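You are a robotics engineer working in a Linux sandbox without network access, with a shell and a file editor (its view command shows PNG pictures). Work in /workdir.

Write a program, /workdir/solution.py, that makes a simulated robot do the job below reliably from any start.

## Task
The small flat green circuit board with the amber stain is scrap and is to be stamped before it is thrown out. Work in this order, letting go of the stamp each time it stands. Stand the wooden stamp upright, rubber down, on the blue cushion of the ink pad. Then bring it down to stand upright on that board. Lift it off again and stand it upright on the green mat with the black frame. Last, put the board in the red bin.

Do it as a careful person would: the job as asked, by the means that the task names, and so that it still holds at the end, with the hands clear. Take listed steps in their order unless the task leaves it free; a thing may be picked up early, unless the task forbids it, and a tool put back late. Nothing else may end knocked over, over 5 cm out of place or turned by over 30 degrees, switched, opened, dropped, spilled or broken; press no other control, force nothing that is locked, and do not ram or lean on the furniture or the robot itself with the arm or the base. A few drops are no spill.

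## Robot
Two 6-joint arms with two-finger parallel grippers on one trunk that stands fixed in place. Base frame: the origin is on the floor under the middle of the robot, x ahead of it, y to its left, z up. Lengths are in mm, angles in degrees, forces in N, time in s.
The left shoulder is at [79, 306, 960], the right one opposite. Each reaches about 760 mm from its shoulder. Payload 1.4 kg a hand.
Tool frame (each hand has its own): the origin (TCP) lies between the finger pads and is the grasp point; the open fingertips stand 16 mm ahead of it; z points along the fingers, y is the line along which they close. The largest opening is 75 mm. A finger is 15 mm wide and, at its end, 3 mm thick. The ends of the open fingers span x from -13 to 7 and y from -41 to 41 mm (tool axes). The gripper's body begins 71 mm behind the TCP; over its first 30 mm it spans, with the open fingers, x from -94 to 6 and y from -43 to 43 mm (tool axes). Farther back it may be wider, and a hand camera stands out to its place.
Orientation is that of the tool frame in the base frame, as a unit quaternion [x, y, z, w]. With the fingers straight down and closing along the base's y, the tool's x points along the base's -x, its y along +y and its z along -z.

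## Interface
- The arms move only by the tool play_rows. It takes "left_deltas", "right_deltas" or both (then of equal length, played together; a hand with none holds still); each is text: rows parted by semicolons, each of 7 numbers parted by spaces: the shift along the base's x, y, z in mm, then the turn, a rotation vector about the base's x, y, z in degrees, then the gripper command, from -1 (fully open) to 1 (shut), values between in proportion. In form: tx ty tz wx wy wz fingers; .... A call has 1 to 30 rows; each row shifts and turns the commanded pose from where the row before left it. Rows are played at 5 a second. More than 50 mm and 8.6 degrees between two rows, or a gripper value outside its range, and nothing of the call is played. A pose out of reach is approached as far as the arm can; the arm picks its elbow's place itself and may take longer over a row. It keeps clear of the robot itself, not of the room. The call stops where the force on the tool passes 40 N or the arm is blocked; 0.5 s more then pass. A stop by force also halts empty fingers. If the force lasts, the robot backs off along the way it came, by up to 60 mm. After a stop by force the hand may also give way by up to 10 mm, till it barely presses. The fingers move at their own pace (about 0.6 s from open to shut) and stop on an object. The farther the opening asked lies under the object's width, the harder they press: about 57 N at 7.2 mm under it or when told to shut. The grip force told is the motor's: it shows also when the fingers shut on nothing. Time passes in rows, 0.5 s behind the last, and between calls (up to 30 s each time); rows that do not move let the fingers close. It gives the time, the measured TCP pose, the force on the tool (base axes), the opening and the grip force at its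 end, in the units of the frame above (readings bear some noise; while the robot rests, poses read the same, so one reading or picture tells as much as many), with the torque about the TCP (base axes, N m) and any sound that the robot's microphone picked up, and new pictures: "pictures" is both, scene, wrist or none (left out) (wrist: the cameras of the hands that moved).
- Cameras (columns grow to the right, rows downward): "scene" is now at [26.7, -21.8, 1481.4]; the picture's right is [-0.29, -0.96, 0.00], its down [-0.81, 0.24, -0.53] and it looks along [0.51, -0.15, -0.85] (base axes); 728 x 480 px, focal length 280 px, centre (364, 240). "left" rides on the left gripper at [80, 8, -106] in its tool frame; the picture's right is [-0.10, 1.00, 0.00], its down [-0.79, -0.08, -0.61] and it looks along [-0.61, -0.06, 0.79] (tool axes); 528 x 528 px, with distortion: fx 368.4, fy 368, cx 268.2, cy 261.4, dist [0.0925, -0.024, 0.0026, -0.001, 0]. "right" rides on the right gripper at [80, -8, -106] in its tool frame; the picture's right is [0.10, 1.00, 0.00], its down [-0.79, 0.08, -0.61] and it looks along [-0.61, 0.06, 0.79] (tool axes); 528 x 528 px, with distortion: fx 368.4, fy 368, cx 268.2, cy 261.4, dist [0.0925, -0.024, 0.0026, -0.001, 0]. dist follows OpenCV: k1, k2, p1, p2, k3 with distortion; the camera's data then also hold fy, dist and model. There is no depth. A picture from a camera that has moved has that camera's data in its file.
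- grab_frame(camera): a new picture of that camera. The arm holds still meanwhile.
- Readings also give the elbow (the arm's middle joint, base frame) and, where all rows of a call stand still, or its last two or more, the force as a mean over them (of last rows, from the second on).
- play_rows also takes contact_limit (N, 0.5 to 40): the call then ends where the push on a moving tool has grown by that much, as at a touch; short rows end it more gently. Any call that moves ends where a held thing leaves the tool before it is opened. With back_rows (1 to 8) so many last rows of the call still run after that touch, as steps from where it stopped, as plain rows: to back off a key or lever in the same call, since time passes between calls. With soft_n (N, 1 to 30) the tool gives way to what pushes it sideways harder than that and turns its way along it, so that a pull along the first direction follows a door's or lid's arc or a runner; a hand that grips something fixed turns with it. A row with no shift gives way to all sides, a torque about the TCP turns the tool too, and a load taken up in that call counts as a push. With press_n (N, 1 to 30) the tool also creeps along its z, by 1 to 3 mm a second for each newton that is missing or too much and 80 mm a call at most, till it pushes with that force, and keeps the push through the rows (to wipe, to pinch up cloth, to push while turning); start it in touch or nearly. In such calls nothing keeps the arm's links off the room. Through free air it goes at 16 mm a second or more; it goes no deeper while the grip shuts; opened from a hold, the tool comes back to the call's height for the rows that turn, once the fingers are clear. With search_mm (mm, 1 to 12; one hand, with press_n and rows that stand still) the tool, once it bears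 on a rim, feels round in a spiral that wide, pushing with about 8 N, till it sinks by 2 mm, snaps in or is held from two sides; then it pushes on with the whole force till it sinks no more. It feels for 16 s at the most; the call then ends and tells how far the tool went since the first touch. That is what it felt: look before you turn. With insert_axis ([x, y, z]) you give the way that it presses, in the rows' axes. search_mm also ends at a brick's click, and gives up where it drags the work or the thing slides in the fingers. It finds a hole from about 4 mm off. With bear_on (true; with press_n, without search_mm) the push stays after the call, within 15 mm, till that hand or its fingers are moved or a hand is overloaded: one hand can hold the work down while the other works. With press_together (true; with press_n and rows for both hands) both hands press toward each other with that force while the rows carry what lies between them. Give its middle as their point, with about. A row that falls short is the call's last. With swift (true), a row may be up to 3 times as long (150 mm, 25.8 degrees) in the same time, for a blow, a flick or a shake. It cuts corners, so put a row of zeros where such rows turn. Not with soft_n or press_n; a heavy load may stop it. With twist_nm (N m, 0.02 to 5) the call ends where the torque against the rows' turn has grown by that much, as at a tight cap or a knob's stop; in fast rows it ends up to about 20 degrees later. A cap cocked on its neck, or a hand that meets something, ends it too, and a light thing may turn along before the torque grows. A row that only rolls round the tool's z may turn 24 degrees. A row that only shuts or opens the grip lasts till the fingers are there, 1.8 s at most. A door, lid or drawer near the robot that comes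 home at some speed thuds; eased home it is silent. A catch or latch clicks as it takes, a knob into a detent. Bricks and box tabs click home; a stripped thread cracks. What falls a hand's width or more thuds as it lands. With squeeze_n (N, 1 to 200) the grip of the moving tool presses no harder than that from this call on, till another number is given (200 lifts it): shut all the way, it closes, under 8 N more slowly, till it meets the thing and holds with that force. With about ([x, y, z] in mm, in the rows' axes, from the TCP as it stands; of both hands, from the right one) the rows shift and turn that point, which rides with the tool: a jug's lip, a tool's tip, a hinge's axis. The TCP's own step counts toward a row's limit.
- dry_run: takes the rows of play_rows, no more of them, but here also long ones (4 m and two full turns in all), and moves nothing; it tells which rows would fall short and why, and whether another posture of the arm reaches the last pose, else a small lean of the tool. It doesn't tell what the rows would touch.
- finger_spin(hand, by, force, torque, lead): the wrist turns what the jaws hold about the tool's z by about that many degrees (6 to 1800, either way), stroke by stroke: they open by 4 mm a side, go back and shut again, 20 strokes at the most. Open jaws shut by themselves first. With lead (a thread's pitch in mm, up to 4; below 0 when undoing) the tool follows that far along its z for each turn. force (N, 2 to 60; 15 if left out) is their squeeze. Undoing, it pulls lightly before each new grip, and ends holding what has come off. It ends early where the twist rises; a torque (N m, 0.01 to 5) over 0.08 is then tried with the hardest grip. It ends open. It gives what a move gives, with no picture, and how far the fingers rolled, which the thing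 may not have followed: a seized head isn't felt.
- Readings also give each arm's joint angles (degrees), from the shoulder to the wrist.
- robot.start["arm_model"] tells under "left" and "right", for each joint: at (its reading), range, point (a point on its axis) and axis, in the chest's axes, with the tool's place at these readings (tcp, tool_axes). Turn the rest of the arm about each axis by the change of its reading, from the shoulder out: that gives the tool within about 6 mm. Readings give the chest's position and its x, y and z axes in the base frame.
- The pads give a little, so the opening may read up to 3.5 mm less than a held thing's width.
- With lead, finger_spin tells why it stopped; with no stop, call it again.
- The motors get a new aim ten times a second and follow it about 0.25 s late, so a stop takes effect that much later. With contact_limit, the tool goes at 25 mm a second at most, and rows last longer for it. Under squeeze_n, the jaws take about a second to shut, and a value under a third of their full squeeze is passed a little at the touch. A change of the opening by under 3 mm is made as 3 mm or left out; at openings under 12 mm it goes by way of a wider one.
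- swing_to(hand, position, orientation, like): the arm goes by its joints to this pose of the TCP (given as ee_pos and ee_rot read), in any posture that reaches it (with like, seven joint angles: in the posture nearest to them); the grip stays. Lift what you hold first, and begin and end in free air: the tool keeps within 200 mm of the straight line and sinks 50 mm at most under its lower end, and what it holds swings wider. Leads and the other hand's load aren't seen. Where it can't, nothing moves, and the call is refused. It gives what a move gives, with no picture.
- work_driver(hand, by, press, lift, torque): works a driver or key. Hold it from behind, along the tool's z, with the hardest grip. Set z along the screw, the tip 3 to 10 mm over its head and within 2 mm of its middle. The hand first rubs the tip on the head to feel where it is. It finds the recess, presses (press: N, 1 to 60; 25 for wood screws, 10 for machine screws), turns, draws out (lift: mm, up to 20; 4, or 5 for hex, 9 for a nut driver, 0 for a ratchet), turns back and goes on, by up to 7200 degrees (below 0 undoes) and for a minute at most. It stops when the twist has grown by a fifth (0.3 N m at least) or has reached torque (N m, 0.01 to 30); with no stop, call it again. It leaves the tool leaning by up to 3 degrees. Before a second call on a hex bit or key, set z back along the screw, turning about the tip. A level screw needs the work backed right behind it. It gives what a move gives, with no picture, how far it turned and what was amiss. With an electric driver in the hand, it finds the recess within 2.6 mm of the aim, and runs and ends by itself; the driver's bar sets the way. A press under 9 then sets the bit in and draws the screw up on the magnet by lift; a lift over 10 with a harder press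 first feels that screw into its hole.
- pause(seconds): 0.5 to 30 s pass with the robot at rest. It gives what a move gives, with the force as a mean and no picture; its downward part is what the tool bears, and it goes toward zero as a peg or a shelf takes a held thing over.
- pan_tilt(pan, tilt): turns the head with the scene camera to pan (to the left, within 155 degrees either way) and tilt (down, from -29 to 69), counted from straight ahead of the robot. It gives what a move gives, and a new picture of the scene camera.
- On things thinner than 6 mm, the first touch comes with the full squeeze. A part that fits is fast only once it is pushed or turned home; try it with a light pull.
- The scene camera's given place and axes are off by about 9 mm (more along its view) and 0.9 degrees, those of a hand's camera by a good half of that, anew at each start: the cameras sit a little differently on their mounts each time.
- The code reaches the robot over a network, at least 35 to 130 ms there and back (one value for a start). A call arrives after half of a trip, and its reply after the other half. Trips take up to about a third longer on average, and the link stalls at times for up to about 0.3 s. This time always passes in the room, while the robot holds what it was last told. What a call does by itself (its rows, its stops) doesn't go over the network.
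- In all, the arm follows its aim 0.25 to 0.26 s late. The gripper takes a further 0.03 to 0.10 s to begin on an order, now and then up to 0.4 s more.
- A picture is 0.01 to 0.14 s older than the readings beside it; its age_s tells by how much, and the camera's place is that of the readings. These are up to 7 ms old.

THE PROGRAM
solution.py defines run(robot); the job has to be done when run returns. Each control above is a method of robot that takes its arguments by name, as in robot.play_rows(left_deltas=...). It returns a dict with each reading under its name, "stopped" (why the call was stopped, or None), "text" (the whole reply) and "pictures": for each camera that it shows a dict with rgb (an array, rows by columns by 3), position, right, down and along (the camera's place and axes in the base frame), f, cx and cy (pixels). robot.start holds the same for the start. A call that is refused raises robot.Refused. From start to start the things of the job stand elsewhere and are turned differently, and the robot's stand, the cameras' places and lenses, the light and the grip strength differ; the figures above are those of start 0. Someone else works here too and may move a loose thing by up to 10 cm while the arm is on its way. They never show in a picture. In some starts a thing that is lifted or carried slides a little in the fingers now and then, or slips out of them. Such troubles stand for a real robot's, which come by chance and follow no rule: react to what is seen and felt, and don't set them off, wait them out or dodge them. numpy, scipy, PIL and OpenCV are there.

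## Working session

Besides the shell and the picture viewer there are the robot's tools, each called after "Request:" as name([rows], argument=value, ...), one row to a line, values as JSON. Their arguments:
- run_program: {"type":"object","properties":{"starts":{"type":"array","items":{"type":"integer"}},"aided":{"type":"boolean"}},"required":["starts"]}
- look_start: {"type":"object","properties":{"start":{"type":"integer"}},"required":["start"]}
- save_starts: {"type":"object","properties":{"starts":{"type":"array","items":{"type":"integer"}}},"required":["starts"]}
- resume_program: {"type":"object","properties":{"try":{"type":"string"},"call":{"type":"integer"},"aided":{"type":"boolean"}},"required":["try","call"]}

Start 0 reads:
t: 0.0
left_ee_pos: [378.9, 408.5, 885.1]
left_ee_rot: [0.005, 1.0, 0.002, 0.002]
left_force: [-0.3, -0.6, -0.1]
left_wrist_torque: [0.01, 0.0, 0.0]
left_grip_width: 75.0
left_finger_force: 0.0
left_joint angles: [-16.5, 26.0, 0.0, 94.3, 59.5, 90.2, -17.1]
left_elbow: [190.0, 338.1, 1196.9]
right_ee_pos: [292.1, -379.7, 884.3]
right_ee_rot: [-0.001, 1.0, -0.003, 0.0]
right_force: [-0.3, 0.7, -0.1]
right_wrist_torque: [-0.02, 0.01, 0.04]
right_grip_width: 75.0
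right_finger_force: 0.2
right_joint angles: [-15.9, 7.4, 0.0, 119.0, 53.5, 90.3, -16.0]
right_elbow: [112.0, -315.0, 1222.0]
chest position: [0.1, 0.3, 960.0]
chest axes: [[1.0, 0.0, 0.0], [0.0, 1.0, 0.0], [0.0, 0.0, 1.0]]
head pan, tilt: [-16.7, 57.8]
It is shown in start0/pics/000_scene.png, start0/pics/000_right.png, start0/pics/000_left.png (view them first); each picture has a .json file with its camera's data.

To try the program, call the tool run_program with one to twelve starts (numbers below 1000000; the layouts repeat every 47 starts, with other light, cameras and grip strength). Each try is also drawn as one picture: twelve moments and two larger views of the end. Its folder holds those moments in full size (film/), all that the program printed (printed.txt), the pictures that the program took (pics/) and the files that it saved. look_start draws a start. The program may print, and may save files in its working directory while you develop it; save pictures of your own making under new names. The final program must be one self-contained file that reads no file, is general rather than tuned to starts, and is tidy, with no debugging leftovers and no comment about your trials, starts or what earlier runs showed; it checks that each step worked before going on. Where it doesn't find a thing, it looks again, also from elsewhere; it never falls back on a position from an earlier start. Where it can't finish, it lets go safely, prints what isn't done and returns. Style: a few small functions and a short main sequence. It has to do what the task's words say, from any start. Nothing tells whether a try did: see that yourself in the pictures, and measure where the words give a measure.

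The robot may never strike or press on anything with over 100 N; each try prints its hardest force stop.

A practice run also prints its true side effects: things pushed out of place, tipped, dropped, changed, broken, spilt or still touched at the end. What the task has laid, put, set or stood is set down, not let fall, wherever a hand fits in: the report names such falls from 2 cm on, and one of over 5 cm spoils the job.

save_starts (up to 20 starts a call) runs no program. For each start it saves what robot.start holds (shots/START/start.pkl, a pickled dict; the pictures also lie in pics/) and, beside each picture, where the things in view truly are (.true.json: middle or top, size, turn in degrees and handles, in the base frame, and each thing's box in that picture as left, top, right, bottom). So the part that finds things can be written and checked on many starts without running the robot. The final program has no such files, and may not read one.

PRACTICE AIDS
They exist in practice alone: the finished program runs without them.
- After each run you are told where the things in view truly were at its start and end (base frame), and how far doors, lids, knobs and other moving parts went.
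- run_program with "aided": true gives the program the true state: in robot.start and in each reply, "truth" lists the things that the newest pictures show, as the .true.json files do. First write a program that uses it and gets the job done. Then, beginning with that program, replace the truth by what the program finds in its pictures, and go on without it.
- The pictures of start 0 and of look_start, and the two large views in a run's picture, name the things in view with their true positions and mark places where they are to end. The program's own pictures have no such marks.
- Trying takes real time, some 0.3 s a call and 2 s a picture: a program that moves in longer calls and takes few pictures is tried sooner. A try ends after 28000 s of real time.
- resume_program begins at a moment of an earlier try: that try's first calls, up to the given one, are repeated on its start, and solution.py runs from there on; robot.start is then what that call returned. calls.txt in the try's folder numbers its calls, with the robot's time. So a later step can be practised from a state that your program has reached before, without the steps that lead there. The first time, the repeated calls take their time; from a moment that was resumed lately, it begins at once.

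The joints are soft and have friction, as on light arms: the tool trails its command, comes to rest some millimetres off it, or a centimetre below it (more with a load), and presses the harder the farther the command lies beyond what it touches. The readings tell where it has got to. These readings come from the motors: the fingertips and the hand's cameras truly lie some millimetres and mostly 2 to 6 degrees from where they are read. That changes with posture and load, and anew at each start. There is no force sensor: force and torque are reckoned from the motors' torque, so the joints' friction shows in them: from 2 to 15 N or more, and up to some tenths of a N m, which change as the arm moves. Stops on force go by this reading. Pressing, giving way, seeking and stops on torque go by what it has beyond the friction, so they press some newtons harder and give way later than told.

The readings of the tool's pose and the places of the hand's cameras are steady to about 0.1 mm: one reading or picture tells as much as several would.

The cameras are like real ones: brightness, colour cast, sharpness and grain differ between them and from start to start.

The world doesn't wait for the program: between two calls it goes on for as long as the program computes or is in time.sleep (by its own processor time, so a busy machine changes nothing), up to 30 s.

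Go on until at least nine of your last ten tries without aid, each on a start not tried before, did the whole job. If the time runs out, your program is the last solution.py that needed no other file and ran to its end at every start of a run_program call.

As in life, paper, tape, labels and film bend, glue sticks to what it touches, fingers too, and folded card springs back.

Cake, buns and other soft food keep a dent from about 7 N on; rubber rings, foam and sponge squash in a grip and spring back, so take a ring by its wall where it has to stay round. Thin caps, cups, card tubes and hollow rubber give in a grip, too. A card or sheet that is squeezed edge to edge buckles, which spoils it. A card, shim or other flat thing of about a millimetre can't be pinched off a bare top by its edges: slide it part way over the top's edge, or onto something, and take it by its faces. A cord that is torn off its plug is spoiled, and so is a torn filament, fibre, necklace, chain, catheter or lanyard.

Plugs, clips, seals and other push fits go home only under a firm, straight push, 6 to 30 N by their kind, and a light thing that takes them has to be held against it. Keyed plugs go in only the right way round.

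```bash
cd /workdir; ls -laR . | head -50; for f in start0/pics/*.json; do echo $f; cat $f; echo; done; nproc; free -g; python3 -c "import cv2, scipy, numpy; print(cv2.__version__, scipy.__version__, numpy.__version__)"; pip list 2>/dev/null | head -60
```

```text
.:
total 16
drwxr-xr-x  4 agent agent 4096 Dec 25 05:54 .
drwxr-xr-x 22 root  root  4096 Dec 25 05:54 ..
drwxr-xr-x  2 agent agent 4096 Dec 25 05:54 pics
drwxr-xr-x  3 agent agent 4096 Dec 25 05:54 start0

./pics:
total 8
drwxr-xr-x 2 agent agent 4096 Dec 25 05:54 .
drwxr-xr-x 4 agent agent 4096 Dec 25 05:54 ..

./start0:
total 12
drwxr-xr-x 3 agent agent 4096 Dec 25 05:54 .
drwxr-xr-x 4 agent agent 4096 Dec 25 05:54 ..
drwxr-xr-x 2 agent agent 4096 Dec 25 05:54 pics

./start0/pics:
total 1156
drwxr-xr-x 2 agent agent   4096 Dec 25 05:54 .
drwxr-xr-x 3 agent agent   4096 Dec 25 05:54 ..
-rw-r--r-- 1 agent agent    272 Jan  1  1970 000_left.json
-rw-r--r-- 1 agent agent 265891 Jan  1  1970 000_left.png
-rw-r--r-- 1 agent agent    274 Jan  1  1970 000_right.json
-rw-r--r-- 1 agent agent 292597 Jan  1  1970 000_right.png
-rw-r--r-- 1 agent agent    195 Jan  1  1970 000_scene.json
-rw-r--r-- 1 agent agent 602040 Jan  1  1970 000_scene.png
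start0/pics/000_left.json
{"position": [299.0, 417.0, 991.5], "right": [0.108, 0.9941, 0.0072], "down": [0.7841, -0.0897, 0.6143], "along": [0.6112, -0.0607, -0.7891], "f": 368.4, "cx": 268.2, "cy": 261.4, "fy": 368.0, "dist": [0.0925, -0.024, 0.0026, -0.001, 0], "model": "radial", "age_s": 0.119}
start0/pics/000_right.json
{"position": [212.7, -386.4, 990.2], "right": [-0.0996, 0.9951, -0.0035], "down": [0.7871, 0.0809, 0.6115], "along": [0.6088, 0.0581, -0.7912], "f": 368.4, "cx": 268.2, "cy": 261.4, "fy": 368.0, "dist": [0.0925, -0.024, 0.0026, -0.001, 0], "model": "radial", "age_s": 0.119}
start0/pics/000_scene.json
{"position": [26.7, -21.8, 1481.4], "right": [-0.2871, -0.9579, 0.0], "down": [-0.8106, 0.2429, -0.5329], "along": [0.5104, -0.153, -0.8462], "f": 279.7, "cx": 364.0, "cy": 240.0, "age_s": 0.111}
2
               total        used        free      shared  buff/cache   available
Mem:               3           0           3           0           0           3
Swap:              0           0           0
4.12.0 1.16.1 2.3.5
```

View /workdir/start0/pics/000_scene.png

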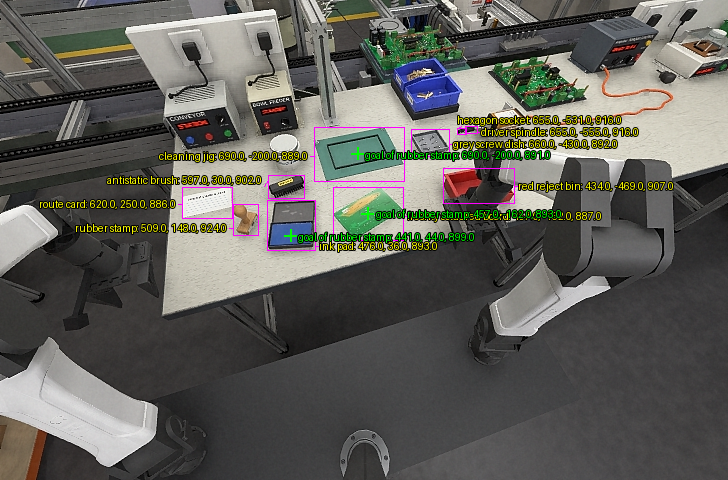

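View /workdir/start0/pics/000_right.png

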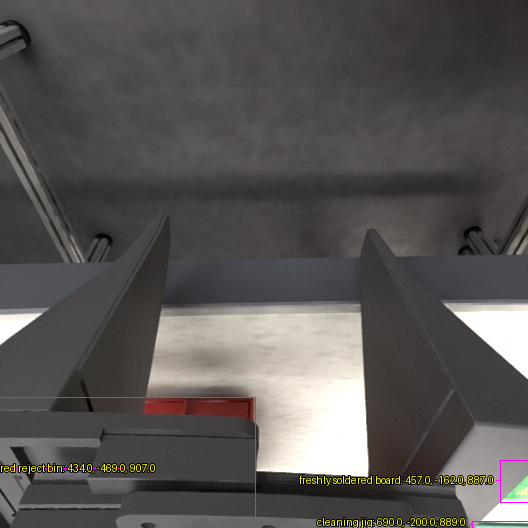

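View /workdir/start0/pics/000_left.png

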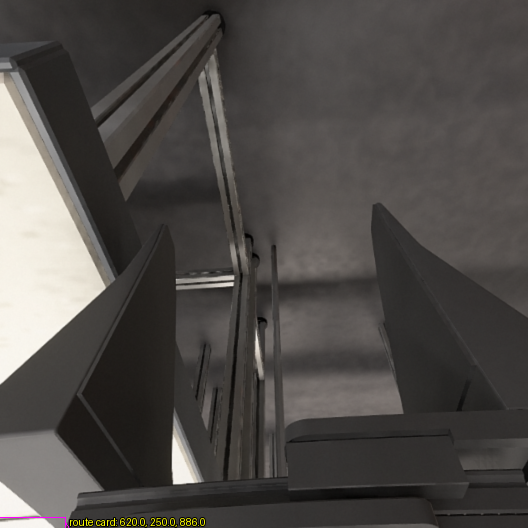

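Request:
save_starts(starts=[0,1,2,3,4,5,6,7,8,9,10,11,12,13,14,15,16,17,18,19])

```text
shots/0: start.pkl, pics/000_scene.true.json, pics/000_right.true.json, pics/000_left.true.json
shots/1: start.pkl, pics/000_scene.true.json, pics/000_right.true.json, pics/000_left.true.json
shots/2: start.pkl, pics/000_scene.true.json, pics/000_right.true.json, pics/000_left.true.json
shots/3: start.pkl, pics/000_scene.true.json, pics/000_right.true.json, pics/000_left.true.json
shots/4: start.pkl, pics/000_scene.true.json, pics/000_right.true.json, pics/000_left.true.json
shots/5: start.pkl, pics/000_scene.true.json, pics/000_right.true.json, pics/000_left.true.json
shots/6: start.pkl, pics/000_scene.true.json, pics/000_right.true.json, pics/000_left.true.json
shots/7: start.pkl, pics/000_scene.true.json, pics/000_right.true.json, pics/000_left.true.json
shots/8: start.pkl, pics/000_scene.true.json, pics/000_right.true.json, pics/000_left.true.json
shots/9: start.pkl, pics/000_scene.true.json, pics/000_right.true.json, pics/000_left.true.json
shots/10: start.pkl, pics/000_scene.true.json, pics/000_right.true.json, pics/000_left.true.json
shots/11: start.pkl, pics/000_scene.true.json, pics/000_right.true.json, pics/000_left.true.json
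shots/12: start.pkl, pics/000_scene.true.json, pics/000_right.true.json, pics/000_left.true.json
shots/13: start.pkl, pics/000_scene.true.json, pics/000_right.true.json, pics/000_left.true.json
shots/14: start.pkl, pics/000_scene.true.json, pics/000_right.true.json, pics/000_left.true.json
shots/15: start.pkl, pics/000_scene.true.json, pics/000_right.true.json, pics/000_left.true.json
shots/16: start.pkl, pics/000_scene.true.json, pics/000_right.true.json, pics/000_left.true.json
shots/17: start.pkl, pics/000_scene.true.json, pics/000_right.true.json, pics/000_left.true.json
shots/18: start.pkl, pics/000_scene.true.json, pics/000_right.true.json, pics/000_left.true.json
shots/19: start.pkl, pics/000_scene.true.json, pics/000_right.true.json, pics/000_left.true.json
```

Request:
look_start(start=1)

```text
t: 0.0
left_ee_pos: [257.1, 476.1, 1032.9]
left_ee_rot: [-0.002, 1.0, 0.007, 0.0]
left_force: [-0.1, -0.3, -0.9]
left_wrist_torque: [0.0, 0.0, -0.01]
left_grip_width: 75.1
left_finger_force: 0.0
left_joint angles: [-35.8, 6.5, 0.0, 85.7, 87.4, 90.7, -35.6]
left_elbow: [100.0, 328.9, 1222.1]
right_ee_pos: [236.9, -459.8, 1033.6]
right_ee_rot: [0.004, 1.0, 0.004, 0.0]
right_force: [-1.1, 0.3, -0.1]
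right_wrist_torque: [0.04, 0.0, -0.03]
right_grip_width: 75.1
right_finger_force: 0.1
right_joint angles: [-36.2, 1.5, 0.0, 90.8, 88.0, 89.6, -35.8]
right_elbow: [82.0, -315.9, 1223.9]
chest position: [-0.1, 0.1, 959.9]
chest axes: [[1.0, 0.0, 0.0], [0.0, 1.0, 0.0], [0.0, 0.0, 1.0]]
head pan, tilt: [-1.0, 52.6]
pictures: runs/002_start1/pics/000_scene.png, runs/002_start1/pics/000_right.png, runs/002_start1/pics/000_left.png
```

Request:
save_starts(starts=[20,21,22,23,24,25,26,27,28,29,30,31,32,33,34,35,36,37,38,39])

```text
shots/20: start.pkl, pics/000_scene.true.json, pics/000_right.true.json, pics/000_left.true.json
shots/21: start.pkl, pics/000_scene.true.json, pics/000_right.true.json, pics/000_left.true.json
shots/22: start.pkl, pics/000_scene.true.json, pics/000_right.true.json, pics/000_left.true.json
shots/23: start.pkl, pics/000_scene.true.json, pics/000_right.true.json, pics/000_left.true.json
shots/24: start.pkl, pics/000_scene.true.json, pics/000_right.true.json, pics/000_left.true.json
shots/25: start.pkl, pics/000_scene.true.json, pics/000_right.true.json, pics/000_left.true.json
shots/26: start.pkl, pics/000_scene.true.json, pics/000_right.true.json, pics/000_left.true.json
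shots/27: start.pkl, pics/000_scene.true.json, pics/000_right.true.json, pics/000_left.true.json
shots/28: start.pkl, pics/000_scene.true.json, pics/000_right.true.json, pics/000_left.true.json
shots/29: start.pkl, pics/000_scene.true.json, pics/000_right.true.json, pics/000_left.true.json
shots/30: start.pkl, pics/000_scene.true.json, pics/000_right.true.json, pics/000_left.true.json
shots/31: start.pkl, pics/000_scene.true.json, pics/000_right.true.json, pics/000_left.true.json
shots/32: start.pkl, pics/000_scene.true.json, pics/000_right.true.json, pics/000_left.true.json
shots/33: start.pkl, pics/000_scene.true.json, pics/000_right.true.json, pics/000_left.true.json
shots/34: start.pkl, pics/000_scene.true.json, pics/000_right.true.json, pics/000_left.true.json
shots/35: start.pkl, pics/000_scene.true.json, pics/000_right.true.json, pics/000_left.true.json
shots/36: start.pkl, pics/000_scene.true.json, pics/000_right.true.json, pics/000_left.true.json
shots/37: start.pkl, pics/000_scene.true.json, pics/000_right.true.json, pics/000_left.true.json
shots/38: start.pkl, pics/000_scene.true.json, pics/000_right.true.json, pics/000_left.true.json
shots/39: start.pkl, pics/000_scene.true.json, pics/000_right.true.json, pics/000_left.true.json
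```

```bash
cd /workdir; ls shots/0 shots/0/pics; cat shots/0/pics/000_scene.true.json; echo; python3 -c "
import pickle
s=pickle.load(open('shots/0/start.pkl','rb'))
for k,v in s.items():
    if k=='pictures':
        for c,p in v.items():
            print(c,{kk:(vv if kk!='rgb' else vv.shape) for kk,vv in p.items()})
    else: print(k,repr(v))
"
```

```text
shots/0:
pics
start.pkl

shots/0/pics:
000_left.json
000_left.png
000_left.true.json
000_right.json
000_right.png
000_right.true.json
000_scene.json
000_scene.png
000_scene.true.json
{"time_s": 0.0, "things": [{"name": "rubber stamp", "centre": [509.0, 148.0, 924.0], "size": [62.0, 32.0, 78.0], "yaw": -29.0, "tilt": 0, "foot_top_z": [885.0, 963.0], "handles": [[509.0, 148.0, 946.0]], "box": [233, 204, 258, 235]}, {"name": "ink pad", "top": [441.0, 44.0, 899.0], "size": [96.0, 58.0], "yaw": -103.0}, {"name": "freshly soldered board", "centre": [457.0, -162.0, 887.0], "size": [160.0, 100.0, 5.0], "yaw": 110.0, "tilt": 0, "foot_top_z": [885.0, 890.0], "box": [333, 187, 403, 240]}, {"name": "cleaning jig", "centre": [690.0, -200.0, 889.0], "size": [240.0, 180.0, 8.0], "yaw": -90.0, "tilt": 0, "foot_top_z": [885.0, 894.0], "box": [314, 127, 404, 181]}, {"name": "red reject bin", "centre": [434.0, -469.0, 907.0], "size": [163.0, 106.0, 44.0], "yaw": 87.0, "tilt": 0, "foot_top_z": [885.0, 929.0], "box": [443, 168, 514, 203]}, {"name": "route card", "centre": [620.0, 250.0, 886.0], "size": [127.0, 76.0, 2.0], "yaw": -90.0, "tilt": 0, "foot_top_z": [885.0, 887.0], "box": [182, 187, 232, 218]}, {"name": "grey screw dish", "centre": [660.0, -430.0, 892.0], "size": [90.0, 90.0, 15.0], "yaw": -90.0, "tilt": 0, "foot_top_z": [885.0, 900.0], "box": [411, 129, 449, 156]}, {"name": "ink pad", "centre": [476.0, 36.0, 893.0], "size":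 [110.0, 144.0, 16.0], "yaw": -103.0, "tilt": 0, "foot_top_z": [885.0, 901.0], "box": [267, 200, 315, 250]}, {"name": "hexagon socket", "centre": [655.0, -531.0, 916.0], "moves": "turns", "axis": [0.0, 1.0, 0.0], "pivot": [655.0, -530.0, 916.0], "now": 0.0, "shut_open": [0.0, 360.0], "box": [457, 128, 466, 134]}, {"name": "driver spindle", "centre": [655.0, -555.0, 916.0], "moves": "slides", "axis": [0.0, -1.0, 0.0], "now": -0.0, "shut_open": [0.0, 8.0], "box": [465, 126, 477, 133]}, {"name": "antistatic brush", "centre": [597.0, 30.0, 902.0], "size": [95.0, 30.0, 34.0], "yaw": -80.0, "tilt": 0, "foot_top_z": [885.0, 919.0], "box": [268, 175, 304, 198]}]}
stopped None
text 't: 0.0\nleft_ee_pos: [378.9, 408.5, 885.1]\nleft_ee_rot: [0.005, 1.0, 0.002, 0.002]\nleft_force: [-0.3, -0.6, -0.1]\nleft_wrist_torque: [0.01, 0.0, 0.0]\nleft_grip_width: 75.0\nleft_finger_force: 0.0\nleft_joint angles: [-16.5, 26.0, 0.0, 94.3, 59.5, 90.2, -17.1]\nleft_elbow: [190.0, 338.1, 1196.9]\nright_ee_pos: [292.1, -379.7, 884.3]\nright_ee_rot: [-0.001, 1.0, -0.003, 0.0]\nright_force: [-0.3, 0.7, -0.1]\nright_wrist_torque: [-0.02, 0.01, 0.04]\nright_grip_width: 75.0\nright_finger_force: 0.2\nright_joint angles: [-15.9, 7.4, 0.0, 119.0, 53.5, 90.3, -16.0]\nright_elbow: [112.0, -315.0, 1222.0]\nchest position: [0.1, 0.3, 960.0]\nchest axes: [[1.0, 0.0, 0.0], [0.0, 1.0, 0.0], [0.0, 0.0, 1.0]]\nhead pan, tilt: [-16.7, 57.8]'
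t 0.0
left_ee_pos [378.9, 408.5, 885.1]
left_ee_rot [0.005, 1.0, 0.002, 0.002]
left_force [-0.3, -0.6, -0.1]
left_wrist_torque [0.01, 0.0, 0.0]
left_grip_width 75.0
left_finger_force 0.0
left_joint angles [-16.5, 26.0, 0.0, 94.3, 59.5, 90.2, -17.1]
left_elbow [190.0, 338.1, 1196.9]
right_ee_pos [292.1, -379.7, 884.3]
right_ee_rot [-0.001, 1.0, -0.003, 0.0]
right_force [-0.3, 0.7, -0.1]
right_wrist_torque [-0.02, 0.01, 0.04]
right_grip_width 75.0
right_finger_force 0.2
right_joint angles [-15.9, 7.4, 0.0, 119.0, 53.5, 90.3, -16.0]
right_elbow [112.0, -315.0, 1222.0]
chest position [0.1, 0.3, 960.0]
chest axes [[1.0, 0.0, 0.0], [0.0, 1.0, 0.0], [0.0, 0.0, 1.0]]
head pan, tilt [-16.7, 57.8]
scene {'position': array([  26.7,  -21.8, 1481.4]), 'right': array([-0.2871, -0.9579,  0.    ]), 'down': array([-0.8106,  0.2429, -0.5329]), 'along': array([ 0.5104, -0.153 , -0.8462]), 'f': 279.7, 'cx': 364.0, 'cy': 240.0, 'age_s': 0.111, 'rgb': (480, 728, 3)}
right {'position': array([ 212.7, -386.4,  990.2]), 'right': array([-0.0996,  0.9951, -0.0035]), 'down': array([0.7871, 0.0809, 0.6115]), 'along': array([ 0.6088,  0.0581, -0.7912]), 'f': 368.4, 'cx': 268.2, 'cy': 261.4, 'fy': 368.0, 'dist': array([ 0.0925, -0.024 ,  0.0026, -0.001 ,  0.    ]), 'model': 'radial', 'age_s': 0.119, 'rgb': (528, 528, 3)}
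left {'position': array([299. , 417. , 991.5]), 'right': array([0.108 , 0.9941, 0.0072]), 'down': array([ 0.7841, -0.0897,  0.6143]), 'along': array([ 0.6112, -0.0607, -0.7891]), 'f': 368.4, 'cx': 268.2, 'cy': 261.4, 'fy': 368.0, 'dist': array([ 0.0925, -0.024 ,  0.0026, -0.001 ,  0.    ]), 'model': 'radial', 'age_s': 0.119, 'rgb': (528, 528, 3)}
arm_model {'left': {'at': [-16.47, 25.98, 0.0, 94.29, 59.45, 90.23, -17.08], 'range': [[-148.0, 173.0], [-88.0, 118.0], [0.0, 0.0], [2.0, 175.0], [-88.0, 88.0], [2.0, 178.0], [-118.0, 118.0]], 'point': [[60.0, 300.0, -40.9], [79.2, 305.6, 0.0], [79.2, 305.6, 0.0], [190.1, 338.4, 237.3], [422.0, 407.0, 165.6], [460.2, 418.4, 91.8], [422.5, 407.3, 56.3]], 'axis': [[0.0, 0.0, -1.0], [-0.2836, 0.9589, 0.0], [0.0, 0.0, 0.0], [-0.2836, 0.9589, 0.0], [-0.2836, 0.9589, 0.0], [0.9589, 0.2836, 0.0049], [-0.0036, -0.0052, 1.0]], 'slides': [False, False, False, False, False, False, False], 'tcp': [378.9, 408.5, -74.8], 'tool_axes': [[-0.9999, 0.0106, -0.0035], [0.0106, 0.9999, 0.0052], [0.0036, 0.0052, -1.0]]}, 'right': {'at': [-15.9, 7.45, 0.0, 119.0, 53.47, 90.28, -15.99], 'range': [[-148.0, 173.0], [-88.0, 118.0], [0.0, 0.0], [2.0, 175.0], [-88.0, 88.0], [2.0, 178.0], [-118.0, 118.0]], 'point': [[60.0, -300.0, -40.9], [79.2, -305.5, 0.0], [79.2, -305.5, 0.0], [112.1, -314.8, 261.8], [336.0, -378.6, 164.5], [374.1, -389.5, 90.5], [336.1, -378.8, 55.2]], 'axis': [[0.0, 0.0, 1.0], [0.274, 0.9617, 0.0], [0.0, 0.0, 0.0], [0.274, 0.9617, 0.0], [0.274, 0.9617, 0.0], [-0.9617, 0.274, -0.0015], [0.0001, -0.0051, -1.0]], 'slides': [False, False, False, False, False, False, False], 'tcp': [292.1, -379.6, -75.8], 'tool_axes': [[-1.0, -0.0016, -0.0001], [-0.0016, 1.0, -0.0051], [0.0001, -0.0051, -1.0]]}}
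```

View /workdir/runs/002_start1/pics/000_scene.png

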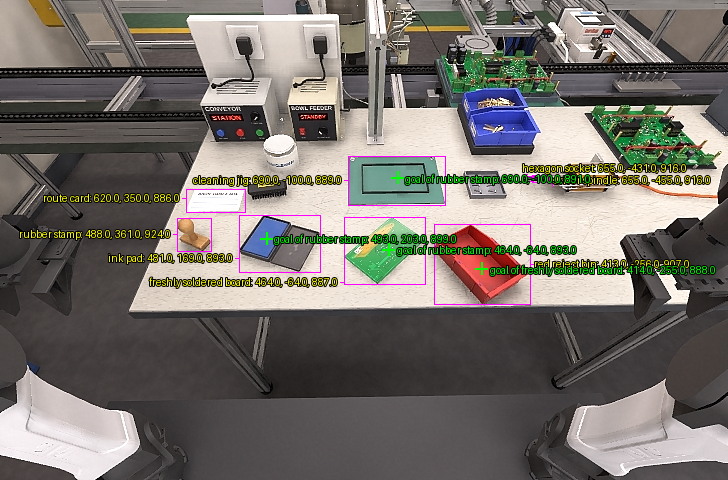

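Request:
save_starts(starts=[40,41,42,43,44,45,46,47,48,49,50,51,52,53,54,55,56,57,58,59])

```text
shots/40: start.pkl, pics/000_scene.true.json, pics/000_right.true.json, pics/000_left.true.json
shots/41: start.pkl, pics/000_scene.true.json, pics/000_right.true.json, pics/000_left.true.json
shots/42: start.pkl, pics/000_scene.true.json, pics/000_right.true.json, pics/000_left.true.json
shots/43: start.pkl, pics/000_scene.true.json, pics/000_right.true.json, pics/000_left.true.json
shots/44: start.pkl, pics/000_scene.true.json, pics/000_right.true.json, pics/000_left.true.json
shots/45: start.pkl, pics/000_scene.true.json, pics/000_right.true.json, pics/000_left.true.json
shots/46: start.pkl, pics/000_scene.true.json, pics/000_right.true.json, pics/000_left.true.json
shots/47: start.pkl, pics/000_scene.true.json, pics/000_right.true.json, pics/000_left.true.json
shots/48: start.pkl, pics/000_scene.true.json, pics/000_right.true.json, pics/000_left.true.json
shots/49: start.pkl, pics/000_scene.true.json, pics/000_right.true.json, pics/000_left.true.json
shots/50: start.pkl, pics/000_scene.true.json, pics/000_right.true.json, pics/000_left.true.json
shots/51: start.pkl, pics/000_scene.true.json, pics/000_right.true.json, pics/000_left.true.json
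shots/52: start.pkl, pics/000_scene.true.json, pics/000_right.true.json, pics/000_left.true.json
shots/53: start.pkl, pics/000_scene.true.json, pics/000_right.true.json, pics/000_left.true.json
shots/54: start.pkl, pics/000_scene.true.json, pics/000_right.true.json, pics/000_left.true.json
shots/55: start.pkl, pics/000_scene.true.json, pics/000_right.true.json, pics/000_left.true.json
shots/56: start.pkl, pics/000_scene.true.json, pics/000_right.true.json, pics/000_left.true.json
shots/57: start.pkl, pics/000_scene.true.json, pics/000_right.true.json, pics/000_left.true.json
shots/58: start.pkl, pics/000_scene.true.json, pics/000_right.true.json, pics/000_left.true.json
shots/59: start.pkl, pics/000_scene.true.json, pics/000_right.true.json, pics/000_left.true.json
```

```bash
cd /workdir; cat > tab.py <<'E'
import pickle,json,numpy as np
for i in range(60):
    s=pickle.load(open(f'shots/{i}/start.pkl','rb'))
    T=json.load(open(f'shots/{i}/pics/000_scene.true.json'))['things']
    d={}
    for t in T:
        n=t['name']+('_top' if 'top' in t else '')
        d[n]=t
    def f(n):
        if n not in d: return '   --   '
        t=d[n]; c=t.get('centre',t.get('top'))
        return f"({c[0]:.0f},{c[1]:.0f},{c[2]:.0f} y{t['yaw']:.0f})"
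    print(i,'S',f('rubber stamp'),'P',f('ink pad_top'),'B',f('freshly soldered board'),'M',f('cleaning jig'),'R',f('red reject bin'),'L',np.round(s['left_ee_pos']).astype(int),'R',np.round(s['right_ee_pos']).astype(int),s['head pan, tilt'])
E
python3 tab.py; python3 - <<'E'
import json,collections
S=collections.defaultdict(collections.Counter)
for i in range(60):
    for t in json.load(open(f'/workdir/shots/{i}/pics/000_scene.true.json'))['things']:
        S[t['name']][str(t.get('size'))]+=1
for k,v in S.items(): print(k,dict(v))
E
```

```text
0 S (509,148,924 y-29) P (441,44,899 y-103) B (457,-162,887 y110) M (690,-200,889 y-90) R (434,-469,907 y87) L [379 408 885] R [ 292 -380  884] [-16.7, 57.8]
1 S (488,361,924 y64) P (493,203,899 y160) B (464,-64,887 y136) M (690,-100,889 y-90) R (413,-256,907 y-150) L [ 257  476 1033] R [ 237 -460 1034] [-1.0, 52.6]
2 S (655,135,924 y57) P (535,-34,899 y-92) B (531,-200,887 y-58) M (790,-200,889 y-90) R (576,-465,907 y-177) L [308 302 885] R [ 305 -302  884] [-17.1, 50.3]
3 S (487,275,924 y-106) P (408,70,899 y-111) B (540,-124,887 y73) M (690,-200,889 y-90) R (482,-442,907 y2) L [375 408 890] R [ 293 -378  884] [-2.6, 51.1]
4 S (450,231,924 y-145) P (503,40,899 y7) B (512,-178,887 y177) M (690,-200,889 y-90) R (465,-480,907 y-62) L [380 409 886] R [ 294 -378  885] [-4.4, 52.0]
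5 S (429,181,924 y-27) P (433,43,899 y176) B (400,-188,887 y60) M (690,-300,889 y-90) R (400,-558,907 y-107) L [397 303 885] R [ 292 -376  884] [-19.5, 57.8]
6 S (527,335,924 y-23) P (543,113,899 y90) B (431,-64,887 y39) M (690,-100,889 y-90) R (462,-266,907 y118) L [295 376 884] R [ 292 -375  884] [3.0, 56.9]
7 S (497,525,924 y-111) P (408,240,899 y-34) B (436,84,887 y-89) M (690,100,889 y-90) R (507,-199,907 y-132) L [256 598 887] R [ 293 -376  884] [5.3, 59.3]
8 S (416,226,924 y169) P (434,3,899 y-4) B (510,-221,887 y82) M (740,-250,889 y-90) R (482,-441,907 y54) L [306 300 884] R [ 305 -300  884] [-6.1, 43.3]
9 S (623,206,924 y48) P (527,40,899 y-57) B (524,-199,887 y83) M (790,-200,889 y-90) R (551,-445,907 y-157) L [306 298 885] R [ 307 -302  885] [-5.6, 56.3]
10 S (469,357,924 y63) P (507,169,899 y-4) B (478,-90,887 y-140) M (690,-100,889 y-90) R (476,-476,907 y99) L [292 376 885] R [ 293 -378  884] [-6.3, 54.9]
11 S (525,286,924 y76) P (427,138,899 y-81) B (393,-14,887 y-157) M (690,-50,889 y-90) R (505,-305,907 y177) L [293 377 884] R [ 293 -375  884] [-6.7, 50.0]
12 S (513,281,924 y-86) P (429,139,899 y76) B (521,-96,887 y5) M (690,-100,889 y-90) R (421,-295,907 y-25) L [292 378 886] R [ 290 -377  885] [-3.0, 42.9]
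13 S (550,251,924 y93) P (500,1,899 y16) B (525,-162,887 y-76) M (690,-100,889 y-90) R (507,-407,907 y-78) L [299 376 888] R [ 289 -377  884] [-2.8, 50.8]
14 S (550,256,924 y97) P (369,123,899 y-4) B (398,8,887 y-177) M (690,-100,889 y-90) R (419,-199,907 y-21) L [293 376 884] R [ 290 -375  884] [7.0, 52.1]
15 S (523,330,924 y-33) P (413,171,899 y-88) B (491,-92,887 y0) M (690,-100,889 y-90) R (427,-296,907 y-135) L [ 305  303 1033] R [ 238 -461 1034] [-9.2, 41.1]
16 S (489,159,924 y149) P (538,75,899 y180) B (392,-53,887 y-97) M (690,-150,889 y-90) R (492,-477,907 y59) L [297 247 891] R [ 294 -378  884] [-5.6, 58.8]
17 S (493,205,924 y8) P (373,60,899 y-113) B (479,-188,887 y-89) M (690,-200,889 y-90) R (411,-501,907 y175) L [296 247 889] R [ 294 -379  885] [-7.4, 60.6]
18 S (501,381,924 y108) P (426,242,899 y107) B (392,-9,887 y80) M (690,-100,889 y-90) R (496,-327,907 y-66) L [292 378 886] R [ 293 -376  884] [-8.4, 58.5]
19 S (371,218,924 y-77) P (420,84,899 y95) B (465,-94,887 y167) M (690,-200,889 y-90) R (401,-329,907 y122) L [ 306  300 1033] R [ 237 -464 1035] [-1.9, 44.9]
20 S (533,341,924 y140) P (427,159,899 y-177) B (489,-25,887 y176) M (690,-100,889 y-90) R (425,-262,907 y-100) L [ 256  476 1032] R [ 237 -462 1034] [8.9, 62.6]
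21 S (501,229,924 y28) P (404,69,899 y-72) B (424,-81,887 y174) M (690,-100,889 y-90) R (468,-298,907 y-102) L [292 377 885] R [ 293 -376  884] [-4.2, 54.2]
22 S (506,328,924 y-35) P (497,158,899 y177) B (542,-75,887 y-74) M (690,-100,889 y-90) R (507,-294,907 y53) L [292 378 884] R [ 293 -377  884] [1.2, 39.8]
23 S (511,280,924 y134) P (367,264,899 y-180) B (474,19,887 y-90) M (690,-150,889 y-90) R (503,-352,907 y-123) L [290 375 890] R [ 294 -377  884] [-9.4, 52.2]
24 S (455,190,924 y-15) P (407,63,899 y-81) B (389,-116,887 y-25) M (690,-100,889 y-90) R (480,-411,907 y-178) L [292 378 884] R [ 292 -378  884] [-7.3, 56.7]
25 S (478,342,924 y-169) P (474,222,899 y-90) B (501,24,887 y-47) M (690,-100,889 y-90) R (494,-217,907 y-52) L [292 378 886] R [ 295 -379  886] [0.1, 56.1]
26 S (431,359,924 y-18) P (460,132,899 y-88) B (470,-194,887 y-4) M (690,-100,889 y-90) R (468,-402,907 y164) L [293 376 886] R [ 290 -375  884] [-6.0, 47.8]
27 S (361,204,924 y-126) P (522,118,899 y-13) B (487,-137,887 y180) M (690,-100,889 y-90) R (505,-294,907 y-90) L [293 379 884] R [ 292 -376  884] [-14.6, 47.3]
28 S (370,182,924 y116) P (563,56,899 y85) B (526,-179,887 y-69) M (690,-200,889 y-90) R (407,-471,907 y-179) L [ 306  301 1034] R [ 237 -463 1034] [-12.4, 46.4]
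29 S (540,328,924 y-112) P (528,62,899 y57) B (456,-83,887 y168) M (690,-150,889 y-90) R (488,-438,907 y-88) L [292 378 884] R [ 294 -376  884] [-11.0, 44.8]
30 S (496,276,924 y104) P (392,148,899 y-172) B (486,-52,887 y-169) M (690,-50,889 y-90) R (475,-213,907 y-90) L [294 379 885] R [ 292 -376  884] [-11.3, 54.9]
31 S (410,223,924 y-160) P (513,-9,899 y138) B (464,-200,887 y2) M (690,-200,889 y-90) R (479,-503,907 y-122) L [375 408 892] R [ 293 -380  884] [-9.5, 47.5]
32 S (504,318,924 y-179) P (411,219,899 y-167) B (388,20,887 y-173) M (690,0,889 y-90) R (395,-245,907 y-170) L [293 378 885] R [ 291 -377  885] [13.1, 60.7]
33 S (349,239,924 y163) P (526,192,899 y74) B (477,-1,887 y-116) M (690,-100,889 y-90) R (418,-206,907 y-113) L [296 378 887] R [ 289 -377  885] [0.8, 46.2]
34 S (513,185,924 y34) P (535,-37,899 y-21) B (477,-156,887 y-1) M (740,-250,889 y-90) R (485,-312,907 y151) L [302 300 889] R [ 306 -300  884] [-13.8, 49.3]
35 S (445,67,924 y150) P (500,-35,899 y-98) B (472,-222,887 y14) M (740,-250,889 y-90) R (549,-497,907 y61) L [308 300 885] R [ 306 -300  884] [-6.1, 57.0]
36 S (541,259,924 y154) P (428,98,899 y5) B (505,-88,887 y75) M (690,-100,889 y-90) R (513,-361,907 y106) L [293 378 885] R [ 294 -376  884] [-8.1, 56.0]
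37 S (402,206,924 y-157) P (444,86,899 y129) B (396,-112,887 y1) M (690,-200,889 y-90) R (474,-393,907 y-27) L [378 409 885] R [ 293 -380  884] [-11.1, 48.7]
38 S (519,233,924 y128) P (445,120,899 y99) B (438,-47,887 y-165) M (690,-100,889 y-90) R (499,-231,907 y170) L [300 246 892] R [ 300 -378  889] [-9.1, 54.4]
39 S (417,380,924 y11) P (368,160,899 y-142) B (523,-36,887 y3) M (690,-100,889 y-90) R (400,-282,907 y-61) L [ 257  476 1033] R [ 238 -462 1034] [9.0, 52.6]
40 S (453,406,924 y-142) P (369,273,899 y-98) B (400,87,887 y51) M (690,100,889 y-90) R (405,-202,907 y150) L [296 377 886] R [ 290 -375  885] [17.1, 58.5]
41 S (389,230,924 y-98) P (424,42,899 y20) B (512,-122,887 y-7) M (690,-200,889 y-90) R (421,-317,907 y128) L [ 306  300 1033] R [ 237 -464 1034] [-5.5, 57.6]
42 S (485,354,924 y29) P (441,215,899 y81) B (439,6,887 y62) M (690,-50,889 y-90) R (393,-231,907 y-161) L [292 378 885] R [ 292 -376  884] [12.0, 47.4]
43 S (408,245,924 y-105) P (445,21,899 y-45) B (485,-177,887 y-1) M (740,-250,889 y-90) R (541,-414,907 y-59) L [378 409 886] R [ 307 -300  884] [-6.7, 42.6]
44 S (375,556,924 y-31) P (426,227,899 y-33) B (433,52,887 y53) M (690,100,889 y-90) R (393,-143,907 y-83) L [249 601 886] R [ 293 -376  884] [17.3, 48.0]
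45 S (452,480,924 y-111) P (553,487,899 y178) B (494,99,887 y113) M (790,100,889 y-90) R (530,-143,907 y79) L [241 601 887] R [ 308 -300  885] [19.6, 53.2]
46 S (499,314,924 y-17) P (579,75,899 y-3) B (580,-124,887 y128) M (740,-50,889 y-90) R (484,-388,907 y161) L [306 300 884] R [ 309 -299  886] [-14.3, 58.3]
47 S (509,148,924 y-29) P (441,44,899 y-103) B (457,-162,887 y110) M (690,-200,889 y-90) R (434,-469,907 y87) L [379 407 886] R [ 290 -377  884] [-12.1, 47.4]
48 S (488,361,924 y64) P (493,203,899 y160) B (464,-64,887 y136) M (690,-100,889 y-90) R (413,-256,907 y-150) L [ 257  476 1033] R [ 237 -460 1034] [10.3, 59.1]
49 S (655,135,924 y57) P (535,-34,899 y-92) B (531,-200,887 y-58) M (790,-200,889 y-90) R (576,-465,907 y-177) L [308 302 885] R [ 305 -300  884] [-1.2, 42.4]
50 S (487,275,924 y-106) P (408,70,899 y-111) B (540,-124,887 y73) M (690,-200,889 y-90) R (482,-442,907 y2) L [375 408 889] R [ 293 -378  884] [-0.9, 41.8]
51 S (450,231,924 y-145) P (503,40,899 y7) B (512,-178,887 y177) M (690,-200,889 y-90) R (465,-480,907 y-62) L [380 409 886] R [ 294 -378  885] [-0.6, 42.7]
52 S (429,181,924 y-27) P (433,43,899 y176) B (400,-188,887 y60) M (690,-300,889 y-90) R (400,-558,907 y-107) L [396 300 885] R [ 293 -380  884] [-24.4, 61.2]
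53 S (527,335,924 y-23) P (543,113,899 y90) B (431,-64,887 y39) M (690,-100,889 y-90) R (462,-266,907 y118) L [294 376 885] R [ 293 -376  884] [-0.3, 47.3]
54 S (497,525,924 y-111) P (408,240,899 y-34) B (436,84,887 y-89) M (690,100,889 y-90) R (507,-199,907 y-132) L [256 598 888] R [ 292 -379  884] [6.8, 51.7]
55 S (416,226,924 y169) P (434,3,899 y-4) B (510,-221,887 y82) M (740,-250,889 y-90) R (482,-441,907 y54) L [306 300 885] R [ 306 -300  884] [-16.5, 59.8]
56 S (623,206,924 y48) P (527,40,899 y-57) B (524,-199,887 y83) M (790,-200,889 y-90) R (551,-445,907 y-157) L [306 298 885] R [ 307 -300  884] [-4.3, 53.9]
57 S (469,357,924 y63) P (507,169,899 y-4) B (478,-90,887 y-140) M (690,-100,889 y-90) R (476,-476,907 y99) L [292 378 885] R [ 293 -378  884] [0.1, 46.5]
58 S (525,286,924 y76) P (427,138,899 y-81) B (393,-14,887 y-157) M (690,-50,889 y-90) R (505,-305,907 y177) L [292 378 884] R [ 293 -375  884] [-7.1, 50.5]
59 S (513,281,924 y-86) P (429,139,899 y76) B (521,-96,887 y5) M (690,-100,889 y-90) R (421,-295,907 y-25) L [293 376 885] R [ 290 -377  885] [2.3, 52.3]
rubber stamp {'[62.0, 32.0, 78.0]': 60}
ink pad {'[96.0, 58.0]': 60, '[110.0, 144.0, 16.0]': 60}
freshly soldered board {'[160.0, 100.0, 5.0]': 60}
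cleaning jig {'[240.0, 180.0, 8.0]': 60}
red reject bin {'[163.0, 106.0, 44.0]': 60, '[144.0, 88.0]': 42}
route card {'[127.0, 76.0, 2.0]': 59}
grey screw dish {'[90.0, 90.0, 15.0]': 49}
hexagon socket {'None': 50}
driver spindle {'None': 49}
antistatic brush {'[95.0, 30.0, 34.0]': 43}
steel screw {'[8.0, 8.0, 19.0]': 9}
amber standoff driver {'[108.0, 57.0, 176.0]': 30}
flux cleaner pot {'[86.0, 86.0, 67.0]': 1}
```

```bash
cd /workdir; mkdir -p v; python3 - <<'E'
import cv2,numpy as np,pickle
ims=[]
for i in [0,2,7,14,16,23,45,44,33]:
    s=pickle.load(open(f'shots/{i}/start.pkl','rb'))
    im=s['pictures']['scene']['rgb'][:,:,::-1].copy()
    cv2.putText(im,str(i),(5,25),0,1,(0,0,255),2)
    ims.append(im[:360])
cv2.imwrite('v/a.png',np.vstack([np.hstack(ims[k:k+3]) for k in (0,3,6)]))
s=pickle.load(open(f'shots/1/start.pkl','rb'))
im=s['pictures']['scene']['rgb'][:,:,::-1]
cv2.imwrite('v/b.png',cv2.resize(im[120:320,160:560],None,fx=4,fy=4,interpolation=cv2.INTER_CUBIC))
E
grep -o '{"name": "red reject bin", "[a-z]*": [^}]*}' shots/1/pics/000_scene.true.json; grep -h -o '{"name": "amber[^}]*}' shots/*/pics/000_scene.true.json | head -5
```

```text
{"name": "red reject bin", "top": [414.0, -255.0, 888.0], "size": [144.0, 88.0], "yaw": -150.0}
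{"name": "red reject bin", "centre": [413.0, -256.0, 907.0], "size": [163.0, 106.0, 44.0], "yaw": -150.0, "tilt": 0, "foot_top_z": [885.0, 929.0], "box": [434, 224, 530, 304]}
{"name": "amber standoff driver", "centre": [673.0, -570.0, 913.0], "size": [108.0, 57.0, 176.0], "yaw": -180.0, "tilt": 90, "foot_top_z": [885.0, 942.0], "box": [528, 115, 604, 160]}
{"name": "amber standoff driver", "centre": [673.0, -520.0, 913.0], "size": [108.0, 57.0, 176.0], "yaw": -180.0, "tilt": 90, "foot_top_z": [885.0, 942.0], "box": [469, 176, 526, 210]}
{"name": "amber standoff driver", "centre": [673.0, -570.0, 913.0], "size": [108.0, 57.0, 176.0], "yaw": -180.0, "tilt": 90, "foot_top_z": [885.0, 942.0], "box": [530, 217, 601, 256]}
{"name": "amber standoff driver", "centre": [673.0, -570.0, 913.0], "size": [108.0, 57.0, 176.0], "yaw": -180.0, "tilt": 90, "foot_top_z": [885.0, 942.0], "box": [513, 177, 575, 211]}
{"name": "amber standoff driver", "centre": [673.0, -570.0, 913.0], "size": [108.0, 57.0, 176.0], "yaw": -180.0, "tilt": 90, "foot_top_z": [885.0, 942.0], "box": [586, 185, 666, 226]}
```

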